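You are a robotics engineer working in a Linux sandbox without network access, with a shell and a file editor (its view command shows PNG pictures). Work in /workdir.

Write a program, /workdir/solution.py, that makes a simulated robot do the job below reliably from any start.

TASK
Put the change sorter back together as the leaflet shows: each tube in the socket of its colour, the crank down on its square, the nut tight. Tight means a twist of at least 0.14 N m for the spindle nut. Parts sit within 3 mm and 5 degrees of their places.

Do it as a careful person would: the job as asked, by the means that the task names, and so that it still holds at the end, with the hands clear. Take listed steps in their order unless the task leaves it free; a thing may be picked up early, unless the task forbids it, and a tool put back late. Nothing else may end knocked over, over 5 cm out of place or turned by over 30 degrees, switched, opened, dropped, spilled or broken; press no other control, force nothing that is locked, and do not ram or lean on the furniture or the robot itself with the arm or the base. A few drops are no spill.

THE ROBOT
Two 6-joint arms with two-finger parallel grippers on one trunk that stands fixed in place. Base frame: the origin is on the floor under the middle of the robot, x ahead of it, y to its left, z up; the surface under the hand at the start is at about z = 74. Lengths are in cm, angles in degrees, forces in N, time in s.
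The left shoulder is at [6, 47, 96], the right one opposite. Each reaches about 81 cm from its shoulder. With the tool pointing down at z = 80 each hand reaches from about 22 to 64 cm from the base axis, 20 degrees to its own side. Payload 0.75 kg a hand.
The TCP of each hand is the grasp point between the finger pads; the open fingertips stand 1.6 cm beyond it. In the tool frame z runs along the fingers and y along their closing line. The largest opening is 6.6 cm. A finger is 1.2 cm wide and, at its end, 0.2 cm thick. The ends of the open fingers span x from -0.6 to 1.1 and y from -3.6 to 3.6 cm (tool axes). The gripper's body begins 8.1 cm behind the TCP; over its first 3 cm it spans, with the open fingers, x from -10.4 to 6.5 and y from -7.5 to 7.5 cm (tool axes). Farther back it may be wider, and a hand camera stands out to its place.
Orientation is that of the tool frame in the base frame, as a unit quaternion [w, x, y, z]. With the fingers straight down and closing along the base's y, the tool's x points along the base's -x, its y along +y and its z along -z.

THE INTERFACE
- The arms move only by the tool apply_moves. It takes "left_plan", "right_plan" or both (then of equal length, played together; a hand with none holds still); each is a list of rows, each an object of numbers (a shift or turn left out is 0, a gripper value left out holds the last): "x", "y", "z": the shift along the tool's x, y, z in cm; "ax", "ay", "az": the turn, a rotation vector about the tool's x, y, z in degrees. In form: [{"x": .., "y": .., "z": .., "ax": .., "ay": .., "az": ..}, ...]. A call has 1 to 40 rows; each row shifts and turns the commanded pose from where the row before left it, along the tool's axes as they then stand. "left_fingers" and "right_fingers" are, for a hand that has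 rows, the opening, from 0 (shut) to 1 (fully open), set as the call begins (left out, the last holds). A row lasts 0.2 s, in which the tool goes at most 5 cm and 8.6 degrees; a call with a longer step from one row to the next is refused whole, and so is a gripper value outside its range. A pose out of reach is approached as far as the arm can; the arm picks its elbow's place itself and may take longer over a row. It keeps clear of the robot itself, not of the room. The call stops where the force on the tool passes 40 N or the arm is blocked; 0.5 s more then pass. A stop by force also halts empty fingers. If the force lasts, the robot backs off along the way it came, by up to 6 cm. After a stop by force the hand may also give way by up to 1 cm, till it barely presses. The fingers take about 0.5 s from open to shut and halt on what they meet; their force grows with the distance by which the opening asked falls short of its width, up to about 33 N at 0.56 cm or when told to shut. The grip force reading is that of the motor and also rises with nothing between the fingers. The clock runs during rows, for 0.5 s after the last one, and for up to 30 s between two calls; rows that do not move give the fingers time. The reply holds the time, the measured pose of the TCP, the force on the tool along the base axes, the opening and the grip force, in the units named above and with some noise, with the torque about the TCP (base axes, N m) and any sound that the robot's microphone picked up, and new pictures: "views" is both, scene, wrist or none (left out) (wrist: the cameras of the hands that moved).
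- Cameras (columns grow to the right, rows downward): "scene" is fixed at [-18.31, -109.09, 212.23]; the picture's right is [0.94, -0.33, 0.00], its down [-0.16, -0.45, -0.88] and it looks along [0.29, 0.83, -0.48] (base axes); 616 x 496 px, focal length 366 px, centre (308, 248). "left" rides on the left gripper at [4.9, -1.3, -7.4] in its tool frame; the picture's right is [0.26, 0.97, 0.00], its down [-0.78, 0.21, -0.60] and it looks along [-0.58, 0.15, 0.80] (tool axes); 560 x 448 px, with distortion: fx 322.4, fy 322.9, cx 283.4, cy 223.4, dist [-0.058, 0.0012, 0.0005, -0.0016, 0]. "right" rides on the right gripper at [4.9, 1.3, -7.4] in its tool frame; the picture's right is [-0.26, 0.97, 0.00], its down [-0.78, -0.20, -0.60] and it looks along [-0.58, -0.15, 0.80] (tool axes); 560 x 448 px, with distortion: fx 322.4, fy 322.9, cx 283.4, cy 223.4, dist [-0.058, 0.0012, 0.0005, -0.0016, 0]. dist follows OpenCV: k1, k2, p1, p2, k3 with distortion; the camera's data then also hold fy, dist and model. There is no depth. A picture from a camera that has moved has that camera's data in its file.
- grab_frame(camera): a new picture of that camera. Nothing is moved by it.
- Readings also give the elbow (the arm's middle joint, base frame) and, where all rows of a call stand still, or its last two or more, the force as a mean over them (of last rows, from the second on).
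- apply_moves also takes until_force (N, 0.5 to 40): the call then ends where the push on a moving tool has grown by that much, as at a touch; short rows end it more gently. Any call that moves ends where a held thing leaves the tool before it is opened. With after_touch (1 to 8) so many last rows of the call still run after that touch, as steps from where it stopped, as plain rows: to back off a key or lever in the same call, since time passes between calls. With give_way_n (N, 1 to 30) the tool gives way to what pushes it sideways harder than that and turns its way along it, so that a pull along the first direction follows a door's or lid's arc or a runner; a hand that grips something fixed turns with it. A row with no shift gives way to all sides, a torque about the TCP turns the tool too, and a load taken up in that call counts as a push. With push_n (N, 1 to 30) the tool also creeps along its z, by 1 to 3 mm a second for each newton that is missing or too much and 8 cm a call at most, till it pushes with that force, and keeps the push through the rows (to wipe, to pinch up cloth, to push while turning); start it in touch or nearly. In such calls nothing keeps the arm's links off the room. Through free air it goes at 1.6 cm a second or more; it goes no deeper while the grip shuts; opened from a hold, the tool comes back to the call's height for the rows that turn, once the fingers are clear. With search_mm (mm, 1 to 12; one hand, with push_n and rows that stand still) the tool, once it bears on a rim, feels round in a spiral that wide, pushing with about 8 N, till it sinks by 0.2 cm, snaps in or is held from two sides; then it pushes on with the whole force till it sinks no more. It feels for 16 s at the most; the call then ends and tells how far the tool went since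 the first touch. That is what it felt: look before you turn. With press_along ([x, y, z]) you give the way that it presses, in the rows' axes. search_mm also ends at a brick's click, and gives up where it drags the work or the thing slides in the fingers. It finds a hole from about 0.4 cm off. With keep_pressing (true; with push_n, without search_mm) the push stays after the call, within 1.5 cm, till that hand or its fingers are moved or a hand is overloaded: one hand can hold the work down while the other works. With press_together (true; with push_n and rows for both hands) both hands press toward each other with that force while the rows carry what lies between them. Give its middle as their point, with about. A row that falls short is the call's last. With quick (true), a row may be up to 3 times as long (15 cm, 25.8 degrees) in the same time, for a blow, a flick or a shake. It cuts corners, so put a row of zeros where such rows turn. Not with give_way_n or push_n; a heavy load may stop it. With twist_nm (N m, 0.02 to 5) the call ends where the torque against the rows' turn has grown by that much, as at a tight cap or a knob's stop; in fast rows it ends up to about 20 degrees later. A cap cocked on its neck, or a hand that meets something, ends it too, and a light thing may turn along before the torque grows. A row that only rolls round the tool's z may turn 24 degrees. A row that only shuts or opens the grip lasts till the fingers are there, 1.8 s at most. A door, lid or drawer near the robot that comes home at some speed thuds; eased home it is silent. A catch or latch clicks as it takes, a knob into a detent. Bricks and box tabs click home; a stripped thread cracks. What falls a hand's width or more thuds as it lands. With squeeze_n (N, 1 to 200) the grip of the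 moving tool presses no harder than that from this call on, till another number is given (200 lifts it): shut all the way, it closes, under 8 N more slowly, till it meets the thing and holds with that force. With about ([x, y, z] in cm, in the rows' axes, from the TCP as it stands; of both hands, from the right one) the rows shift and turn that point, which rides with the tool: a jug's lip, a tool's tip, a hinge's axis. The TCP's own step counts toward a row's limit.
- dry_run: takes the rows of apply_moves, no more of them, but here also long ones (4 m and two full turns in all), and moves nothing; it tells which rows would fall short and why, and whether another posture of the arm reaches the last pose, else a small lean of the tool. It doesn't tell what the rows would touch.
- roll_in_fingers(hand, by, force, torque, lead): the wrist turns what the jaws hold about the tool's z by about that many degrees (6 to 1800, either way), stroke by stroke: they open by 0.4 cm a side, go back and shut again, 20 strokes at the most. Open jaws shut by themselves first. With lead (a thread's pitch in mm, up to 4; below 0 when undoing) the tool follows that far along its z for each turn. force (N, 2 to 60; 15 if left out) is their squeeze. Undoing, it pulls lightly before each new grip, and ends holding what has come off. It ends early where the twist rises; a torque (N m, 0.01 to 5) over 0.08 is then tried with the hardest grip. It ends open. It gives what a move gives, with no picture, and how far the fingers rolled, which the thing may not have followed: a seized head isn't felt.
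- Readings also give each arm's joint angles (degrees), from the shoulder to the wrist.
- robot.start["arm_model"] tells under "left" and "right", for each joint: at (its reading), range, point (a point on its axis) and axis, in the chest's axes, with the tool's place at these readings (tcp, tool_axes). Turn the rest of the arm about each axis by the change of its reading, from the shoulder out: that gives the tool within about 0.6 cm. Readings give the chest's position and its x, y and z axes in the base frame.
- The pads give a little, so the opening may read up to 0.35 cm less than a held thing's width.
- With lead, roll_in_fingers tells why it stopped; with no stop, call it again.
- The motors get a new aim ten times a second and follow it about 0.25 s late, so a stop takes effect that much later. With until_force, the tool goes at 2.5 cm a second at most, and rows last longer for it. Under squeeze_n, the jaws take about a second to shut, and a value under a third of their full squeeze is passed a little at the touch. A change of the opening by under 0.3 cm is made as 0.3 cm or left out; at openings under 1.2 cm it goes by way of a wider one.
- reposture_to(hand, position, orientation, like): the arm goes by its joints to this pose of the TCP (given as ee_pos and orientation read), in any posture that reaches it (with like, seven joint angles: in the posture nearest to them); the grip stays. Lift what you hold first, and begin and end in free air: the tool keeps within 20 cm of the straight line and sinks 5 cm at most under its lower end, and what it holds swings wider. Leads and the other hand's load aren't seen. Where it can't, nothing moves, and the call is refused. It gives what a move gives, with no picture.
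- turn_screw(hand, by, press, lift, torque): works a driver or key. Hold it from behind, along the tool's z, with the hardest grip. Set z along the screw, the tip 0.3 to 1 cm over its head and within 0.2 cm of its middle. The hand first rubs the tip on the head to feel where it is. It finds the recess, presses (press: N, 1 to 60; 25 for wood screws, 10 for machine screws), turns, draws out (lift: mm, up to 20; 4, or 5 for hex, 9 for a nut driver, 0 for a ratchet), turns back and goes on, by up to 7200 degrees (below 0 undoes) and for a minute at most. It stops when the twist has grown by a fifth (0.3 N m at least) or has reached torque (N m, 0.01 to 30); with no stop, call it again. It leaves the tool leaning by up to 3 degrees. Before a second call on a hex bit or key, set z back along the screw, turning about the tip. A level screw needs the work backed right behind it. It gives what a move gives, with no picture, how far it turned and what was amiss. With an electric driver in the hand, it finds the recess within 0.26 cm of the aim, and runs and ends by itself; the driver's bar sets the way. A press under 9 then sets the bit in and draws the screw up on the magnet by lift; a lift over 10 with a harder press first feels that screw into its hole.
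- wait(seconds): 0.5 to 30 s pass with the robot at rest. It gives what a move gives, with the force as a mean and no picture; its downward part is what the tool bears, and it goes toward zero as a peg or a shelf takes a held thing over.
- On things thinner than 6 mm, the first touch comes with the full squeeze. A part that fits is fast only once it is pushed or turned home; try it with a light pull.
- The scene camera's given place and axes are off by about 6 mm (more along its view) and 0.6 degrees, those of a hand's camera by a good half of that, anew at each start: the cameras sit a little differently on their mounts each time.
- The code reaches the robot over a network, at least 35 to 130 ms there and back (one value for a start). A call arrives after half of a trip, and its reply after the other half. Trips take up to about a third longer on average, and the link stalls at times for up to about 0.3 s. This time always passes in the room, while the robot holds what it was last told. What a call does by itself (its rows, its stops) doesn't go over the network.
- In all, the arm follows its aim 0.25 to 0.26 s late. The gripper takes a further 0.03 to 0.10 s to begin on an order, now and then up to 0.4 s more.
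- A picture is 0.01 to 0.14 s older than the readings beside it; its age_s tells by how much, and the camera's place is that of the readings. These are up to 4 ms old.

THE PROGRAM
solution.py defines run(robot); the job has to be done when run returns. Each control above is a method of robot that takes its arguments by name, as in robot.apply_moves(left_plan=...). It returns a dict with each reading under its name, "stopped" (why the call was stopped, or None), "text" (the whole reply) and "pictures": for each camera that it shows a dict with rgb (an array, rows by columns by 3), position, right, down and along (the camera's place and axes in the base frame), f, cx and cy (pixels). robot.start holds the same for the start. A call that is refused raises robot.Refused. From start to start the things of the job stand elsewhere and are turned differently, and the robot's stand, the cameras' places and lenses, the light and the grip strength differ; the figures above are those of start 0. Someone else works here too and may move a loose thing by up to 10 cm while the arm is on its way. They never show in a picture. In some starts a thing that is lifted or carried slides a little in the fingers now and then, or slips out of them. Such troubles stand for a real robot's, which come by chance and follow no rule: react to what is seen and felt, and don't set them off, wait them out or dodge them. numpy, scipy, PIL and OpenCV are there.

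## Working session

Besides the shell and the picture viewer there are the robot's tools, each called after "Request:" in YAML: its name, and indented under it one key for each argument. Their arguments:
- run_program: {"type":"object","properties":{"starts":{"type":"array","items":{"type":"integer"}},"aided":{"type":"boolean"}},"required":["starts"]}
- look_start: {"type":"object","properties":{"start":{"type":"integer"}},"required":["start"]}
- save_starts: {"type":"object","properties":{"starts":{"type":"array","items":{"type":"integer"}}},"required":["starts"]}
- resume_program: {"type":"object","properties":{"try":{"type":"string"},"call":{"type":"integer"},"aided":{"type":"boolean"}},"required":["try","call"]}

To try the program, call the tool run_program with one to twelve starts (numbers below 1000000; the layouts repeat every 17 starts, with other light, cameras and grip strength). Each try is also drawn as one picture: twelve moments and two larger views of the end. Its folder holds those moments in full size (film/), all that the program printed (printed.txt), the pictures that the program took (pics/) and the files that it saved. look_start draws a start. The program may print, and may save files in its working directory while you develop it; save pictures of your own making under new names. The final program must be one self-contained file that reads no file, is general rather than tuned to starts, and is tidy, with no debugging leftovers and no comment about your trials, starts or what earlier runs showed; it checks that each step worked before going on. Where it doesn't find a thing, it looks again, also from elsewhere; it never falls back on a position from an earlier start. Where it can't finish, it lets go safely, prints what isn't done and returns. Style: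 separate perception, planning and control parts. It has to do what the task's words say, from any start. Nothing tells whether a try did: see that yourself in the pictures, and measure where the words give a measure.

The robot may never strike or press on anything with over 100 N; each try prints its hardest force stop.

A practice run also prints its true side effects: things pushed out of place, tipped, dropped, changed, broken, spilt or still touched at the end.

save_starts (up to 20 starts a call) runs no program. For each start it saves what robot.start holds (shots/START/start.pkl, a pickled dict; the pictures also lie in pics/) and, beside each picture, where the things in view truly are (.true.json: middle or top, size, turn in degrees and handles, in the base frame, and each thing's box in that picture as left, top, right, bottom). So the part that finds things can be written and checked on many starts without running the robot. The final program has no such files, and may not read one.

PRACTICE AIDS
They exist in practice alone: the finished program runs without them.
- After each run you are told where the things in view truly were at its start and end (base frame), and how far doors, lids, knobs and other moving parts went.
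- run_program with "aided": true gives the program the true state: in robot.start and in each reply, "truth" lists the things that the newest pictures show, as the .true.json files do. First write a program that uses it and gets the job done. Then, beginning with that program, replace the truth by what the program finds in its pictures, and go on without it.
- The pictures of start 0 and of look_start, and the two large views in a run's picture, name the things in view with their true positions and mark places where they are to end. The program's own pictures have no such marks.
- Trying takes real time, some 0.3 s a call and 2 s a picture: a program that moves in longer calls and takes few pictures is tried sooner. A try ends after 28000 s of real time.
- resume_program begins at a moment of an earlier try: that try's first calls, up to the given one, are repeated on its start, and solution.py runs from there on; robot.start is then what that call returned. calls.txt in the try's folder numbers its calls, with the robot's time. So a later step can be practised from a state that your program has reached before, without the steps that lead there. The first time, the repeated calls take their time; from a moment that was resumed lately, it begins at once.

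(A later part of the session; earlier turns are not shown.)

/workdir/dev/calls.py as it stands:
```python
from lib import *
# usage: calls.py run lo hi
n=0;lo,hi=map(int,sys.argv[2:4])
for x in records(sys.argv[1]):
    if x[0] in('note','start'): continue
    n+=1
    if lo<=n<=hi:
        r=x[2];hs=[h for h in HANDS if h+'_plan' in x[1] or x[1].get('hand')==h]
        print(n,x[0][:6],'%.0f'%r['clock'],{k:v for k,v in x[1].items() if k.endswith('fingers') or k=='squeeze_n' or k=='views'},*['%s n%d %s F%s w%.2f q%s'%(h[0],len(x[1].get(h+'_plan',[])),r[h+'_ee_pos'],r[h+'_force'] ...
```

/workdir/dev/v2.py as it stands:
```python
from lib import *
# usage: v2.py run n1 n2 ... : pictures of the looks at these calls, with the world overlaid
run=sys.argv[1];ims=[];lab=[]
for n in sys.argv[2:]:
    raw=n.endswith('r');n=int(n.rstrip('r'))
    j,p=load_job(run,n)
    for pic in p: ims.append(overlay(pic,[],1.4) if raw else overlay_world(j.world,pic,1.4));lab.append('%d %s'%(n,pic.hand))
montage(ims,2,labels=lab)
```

```bash
cd /workdir && python3 dev/calls.py 031_start55 336 390 | cut -c1-170; python3 dev/v2.py 031_start55 346 362 378
```

```text
336 apply_ 750 {'right_fingers': 0.0, 'squeeze_n': 3} r n3 [47.29, -0.64, 95.6] F[-1.5, 0.3, -0.4] w2.75 q[ 37.  53.  34.  38.  83. -81.]  []
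337 apply_ 754 {} r n20 [46.28, -0.24, 94.42] F[-5.9, -11.0, -1.3] w2.75 q[ 59.  50.  40. -31.  78.  78.]  []
338 apply_ 756 {'right_fingers': 0.6363636363636365} r n3 [46.01, 0.1, 94.56] F[-5.6, -9.7, -1.2] w4.25 q[ 59.  50.  39. -31.  78.  78.]  []
339 apply_ 760 {} r n21 [47.29, -0.76, 95.17] F[4.9, 2.6, -1.5] w4.25 q[ 37.  53.  35.  38.  83. -81.]  []
340 apply_ 762 {} r n3 [47.26, -0.75, 96.39] F[-5.9, -4.9, -2.5] w4.25 q[ 37.  52.  35.  39.  83. -82.]  []
341 apply_ 764 {'right_fingers': 0.0, 'squeeze_n': 3} r n3 [47.28, -0.74, 96.1] F[-2.5, -1.6, 0.5] w2.77 q[ 37.  52.  35.  39.  82. -82.]  []
342 apply_ 766 {} r n20 [47.1, -1.09, 96.7] F[0.0, 0.7, -0.2] w0.00 q[ 41.  32.  70.  31.  46. -51.] stopped in row 6 (right hand): the held thing left the tool; []
343 repost 767 {} r n0 [47.12, -1.11, 96.72] F[-1.8, -2.2, -2.4] w0.00 q[ 41.  32.  70.  31.  46. -51.]  []
344 apply_ 769 {'right_fingers': 0.6363636363636365} r n3 [47.15, -1.06, 96.9] F[-0.7, -1.8, -1.3] w4.15 q[ 41.  32.  70.  31.  46. -51.]  []
345 apply_ 771 {} r n8 [47.25, -0.72, 95.68] F[2.4, 1.5, -1.2] w4.15 q[ 37.  53.  35.  39.  83. -82.]  []
346 apply_ 772 {'views': 'wrist'} l n1 [37.0, 17.05, 90.64] F[-0.4, 0.4, 0.8] w6.60 q[ -21.   19.  130. -104.   60.   30.]  []
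347 apply_ 775 {'right_fingers': 0.0, 'squeeze_n': 3} r n3 [47.38, -0.7, 95.72] F[0.9, 2.5, 0.6] w2.70 q[ 37.  52.  35.  38.  82. -82.]  []
348 apply_ 779 {} r n19 [46.47, -0.37, 94.74] F[-4.2, -10.5, 1.1] w2.70 q[ 58.  49.  41. -30.  78.  77.]  []
349 apply_ 780 {'right_fingers': 0.6363636363636365} r n3 [46.15, -0.05, 94.77] F[-3.8, -8.1, -1.5] w4.20 q[ 59.  49.  40. -30.  78.  77.]  []
350 apply_ 785 {} r n21 [47.32, -0.89, 95.52] F[-1.2, -0.6, -2.5] w4.20 q[ 37.  55.  31.  39.  85. -82.]  []
351 apply_ 788 {'right_fingers': 0.0, 'squeeze_n': 3} r n3 [47.58, -0.82, 96.2] F[8.6, 6.2, 3.5] w2.75 q[ 37.  55.  30.  38.  86. -82.]  []
352 apply_ 790 {} r n20 [47.65, -1.04, 96.67] F[2.1, 1.2, 0.2] w0.00 q[ 39.  37.  63.  35.  55. -63.] stopped in row 5 (right hand): the held thing left the tool; []
353 repost 791 {} r n0 [47.74, -0.96, 97.02] F[-0.6, -0.6, -0.7] w0.00 q[ 39.  36.  62.  35.  56. -63.]  []
354 apply_ 792 {'right_fingers': 0.6363636363636365} r n3 [47.72, -0.92, 97.15] F[-3.7, -2.4, -1.7] w4.20 q[ 39.  36.  62.  35.  56. -63.]  []
355 apply_ 794 {} r n6 [47.55, -0.86, 96.76] F[-8.7, -6.5, -1.2] w4.20 q[ 36.  54.  30.  39.  86. -82.]  []
356 apply_ 795 {} r n3 [47.56, -0.8, 96.01] F[-8.0, -6.1, -1.7] w4.20 q[ 36.  55.  30.  39.  85. -82.]  []
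357 apply_ 798 {'right_fingers': 0.0, 'squeeze_n': 3} r n3 [47.8, -0.68, 95.88] F[9.2, 6.5, 4.1] w2.75 q[ 36.  56.  29.  39.  85. -81.]  []
358 apply_ 800 {} r n20 [47.41, -0.99, 96.59] F[-3.5, -2.5, -0.3] w0.00 q[ 39.  36.  64.  35.  55. -62.] stopped in row 6 (right hand): the held thing left the tool; []
359 repost 801 {} r n0 [47.4, -0.97, 96.82] F[-5.7, -5.1, -1.7] w0.00 q[ 39.  36.  63.  35.  55. -62.]  []
360 apply_ 802 {'right_fingers': 0.6363636363636365} r n3 [47.52, -0.89, 96.89] F[-0.7, -0.6, 0.6] w4.17 q[ 39.  36.  63.  35.  55. -62.]  []
361 apply_ 804 {} r n7 [47.54, -0.91, 95.99] F[-8.7, -6.4, -1.4] w4.17 q[ 36.  54.  30.  39.  85. -82.]  []
362 apply_ 805 {'views': 'wrist'} l n1 [37.0, 17.05, 90.64] F[0.3, 1.0, -0.1] w6.60 q[ -21.   19.  130. -104.   60.   30.]  []
363 apply_ 807 {} r n3 [47.7, -0.72, 96.0] F[-2.4, -1.4, 3.5] w4.20 q[ 36.  59.  22.  39.  89. -82.]  []
364 apply_ 813 {'right_fingers': 0.0, 'squeeze_n': 3} r n3 [48.16, -0.98, 95.35] F[-9.3, -5.4, -3.9] w3.20 q[ 36.  59.  22.  39.  89. -81.]  []
365 apply_ 818 {} r n20 [46.11, 0.27, 94.66] F[-5.1, -6.2, 1.5] w0.00 q[ 59.  47.  44. -30.  74.  76.]  []
366 apply_ 819 {'right_fingers': 0.6363636363636365} r n3 [46.05, 0.25, 94.3] F[-3.9, -3.8, -0.7] w4.20 q[ 59.  48.  44. -30.  74.  76.]  []
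367 apply_ 824 {} r n20 [49.23, -0.93, 98.68] F[3.1, 3.7, 8.7] w4.20 q[ 35.  57.  21.  40.  87. -82.]  []
368 apply_ 826 {} r n5 [48.43, -1.25, 95.61] F[-0.5, 0.0, 2.5] w4.15 q[ 36.  59.  21.  39.  89. -81.]  []
369 apply_ 832 {'right_fingers': 0.0, 'squeeze_n': 3} r n3 [48.46, -1.26, 95.57] F[0.7, -0.4, 3.2] w4.15 q[ 36.  59.  21.  39.  89. -81.]  []
370 apply_ 836 {} r n20 [45.85, -0.16, 93.05] F[-6.4, -9.0, -0.8] w0.00 q[ 59.  48.  44. -31.  75.  76.]  []
371 apply_ 838 {'right_fingers': 0.6363636363636365} r n3 [45.94, -0.01, 93.03] F[0.1, 0.1, 0.2] w4.17 q[ 59.  49.  44. -31.  75.  76.]  []
372 apply_ 842 {} r n21 [47.13, -0.96, 95.56] F[-9.7, -7.5, 3.9] w4.08 q[ 37.  58.  24.  39.  90. -81.]  []
373 apply_ 844 {} r n3 [47.15, -1.12, 93.78] F[-11.3, -9.8, -3.0] w4.10 q[ 36.  60.  22.  38.  91. -81.]  []
374 apply_ 847 {'right_fingers': 0.0, 'squeeze_n': 3} r n3 [47.46, -1.13, 93.91] F[-7.6, -6.9, -2.2] w0.00 q[ 36.  61.  22.  38.  91. -81.]  []
375 apply_ 852 {} r n20 [46.25, -0.35, 92.7] F[-5.3, -9.2, 0.1] w0.00 q[ 58.  49.  44. -30.  75.  76.]  []
376 apply_ 853 {'right_fingers': 0.6363636363636365} r n3 [46.27, -0.25, 92.69] F[0.4, -1.7, 1.0] w4.17 q[ 58.  49.  44. -31.  75.  76.]  []
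377 apply_ 858 {} r n21 [47.57, -0.83, 96.0] F[-6.7, -4.4, 5.9] w4.17 q[ 36.  58.  23.  39.  90. -82.]  []
378 apply_ 859 {'views': 'wrist'} l n1 [37.0, 17.05, 90.64] F[0.1, -0.1, -0.1] w6.60 q[ -21.   19.  130. -104.   60.   30.]  []
379 apply_ 860 {} l n1 [37.0, 17.05, 90.64] F[0.1, 0.7, 0.9] w6.60 q[ -21.   19.  130. -104.   60.   30.]  []
380 apply_ 861 {} r n1 [47.32, -1.27, 93.86] F[-10.2, -8.6, -1.8] w4.08 q[ 36.  60.  23.  38.  91. -81.]  []
381 apply_ 862 {'right_fingers': 0.7696969696969698} r n3 [47.34, -1.24, 94.28] F[-10.9, -9.2, -2.2] w4.97 q[ 36.  60.  22.  38.  91. -81.]  []
382 apply_ 863 {} l n1 [37.0, 17.05, 90.64] F[0.0, -0.3, -0.2] w6.60 q[ -21.   19.  130. -104.   60.   30.]  []
383 apply_ 864 {} r n1 [47.34, -1.23, 94.29] F[-10.3, -9.2, -1.4] w4.97 q[ 36.  60.  22.  38.  91. -81.]  []
384 apply_ 865 {'right_fingers': 0.9045454545454545} r n3 [47.31, -1.24, 94.49] F[-12.7, -11.8, 1.5] w5.83 q[ 36.  60.  22.  39.  91. -81.]  []
385 apply_ 866 {} l n1 [37.0, 17.05, 90.64] F[0.7, 0.3, 0.1] w6.60 q[ -21.   19.  130. -104.   60.   30.]  []
386 apply_ 867 {} r n1 [47.3, -1.23, 94.49] F[-13.0, -12.2, 2.0] w5.83 q[ 36.  60.  22.  39.  91. -81.]  []
387 apply_ 868 {'right_fingers': 1.0} r n3 [47.51, -1.15, 94.7] F[1.8, -0.9, 6.8] w6.45 q[ 36.  60.  22.  39.  91. -81.]  []
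388 apply_ 869 {} l n1 [37.0, 17.05, 90.64] F[0.3, 0.3, -0.1] w6.60 q[ -21.   19.  130. -104.   60.   30.]  []
389 apply_ 870 {} r n1 [47.51, -1.15, 94.7] F[2.7, -0.9, 5.7] w6.45 q[ 36.  60.  22.  39.  91. -81.]  []
390 apply_ 871 {'right_fingers': 1.0} r n3 [47.5, -1.15, 94.7] F[1.7, -1.0, 6.2] w6.45 q[ 36.  60.  22.  39.  91. -81.]  []
```

View /workdir/v/a.png

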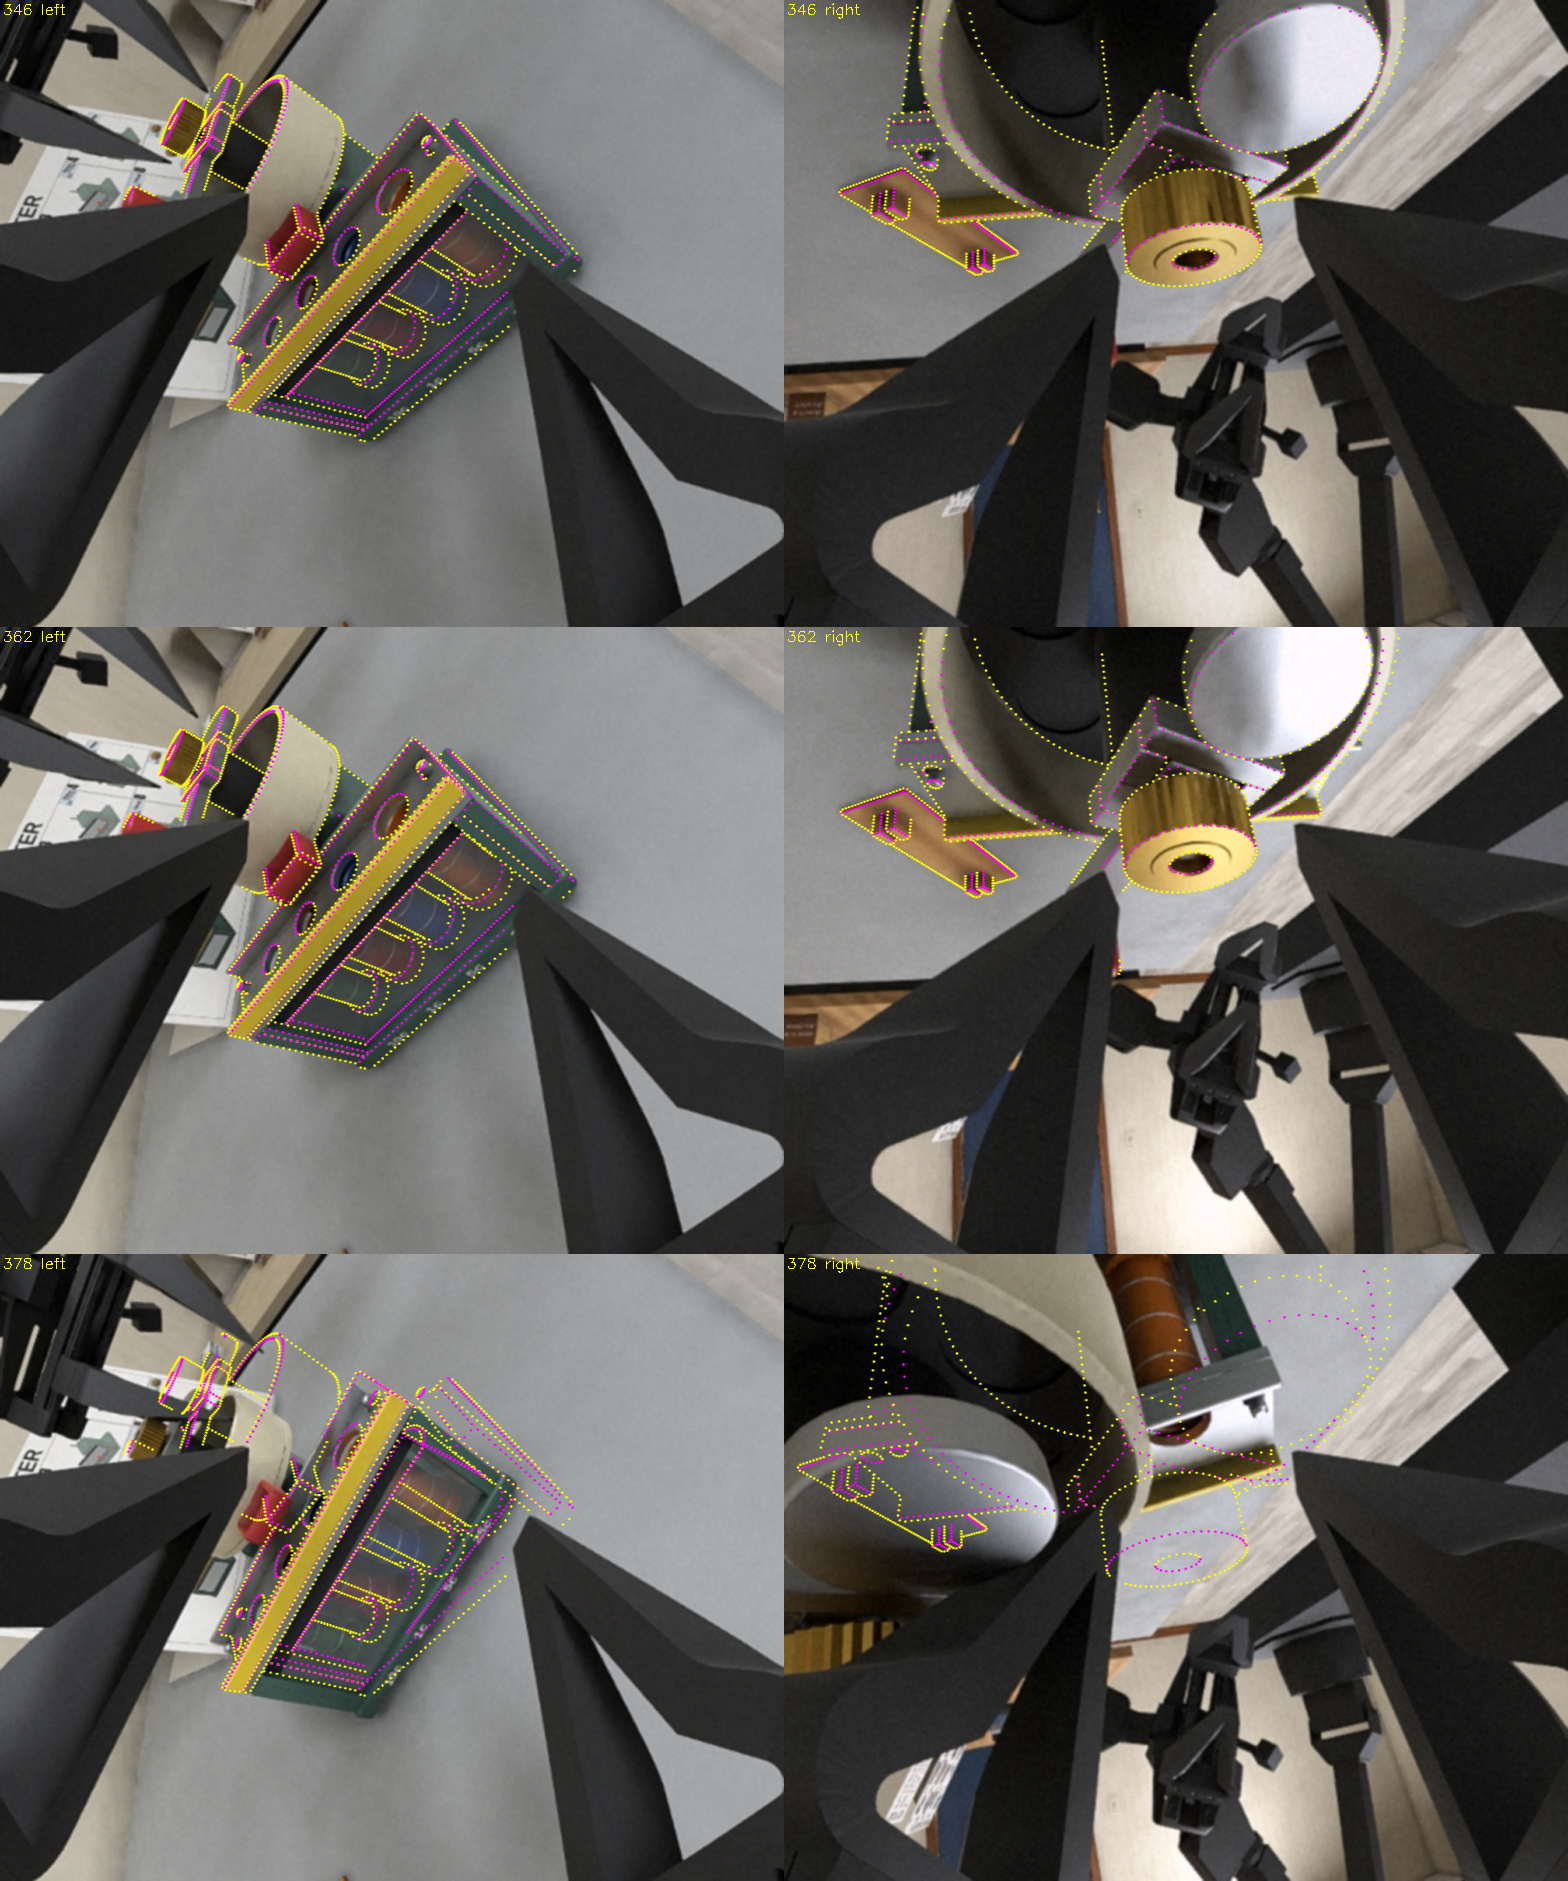

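```bash
cd /workdir; wc -l src/*
```

```text
   218 src/a_geometry.py
   154 src/b_parts.py
   152 src/c_robot.py
   242 src/d_perception.py
   303 src/d_world.py
   230 src/e_planning.py
   110 src/f_control.py
   168 src/g_workbench.py
   193 src/h_delivery.py
   104 src/i_tightening.py
   194 src/j_assembly.py
  2068 total
```

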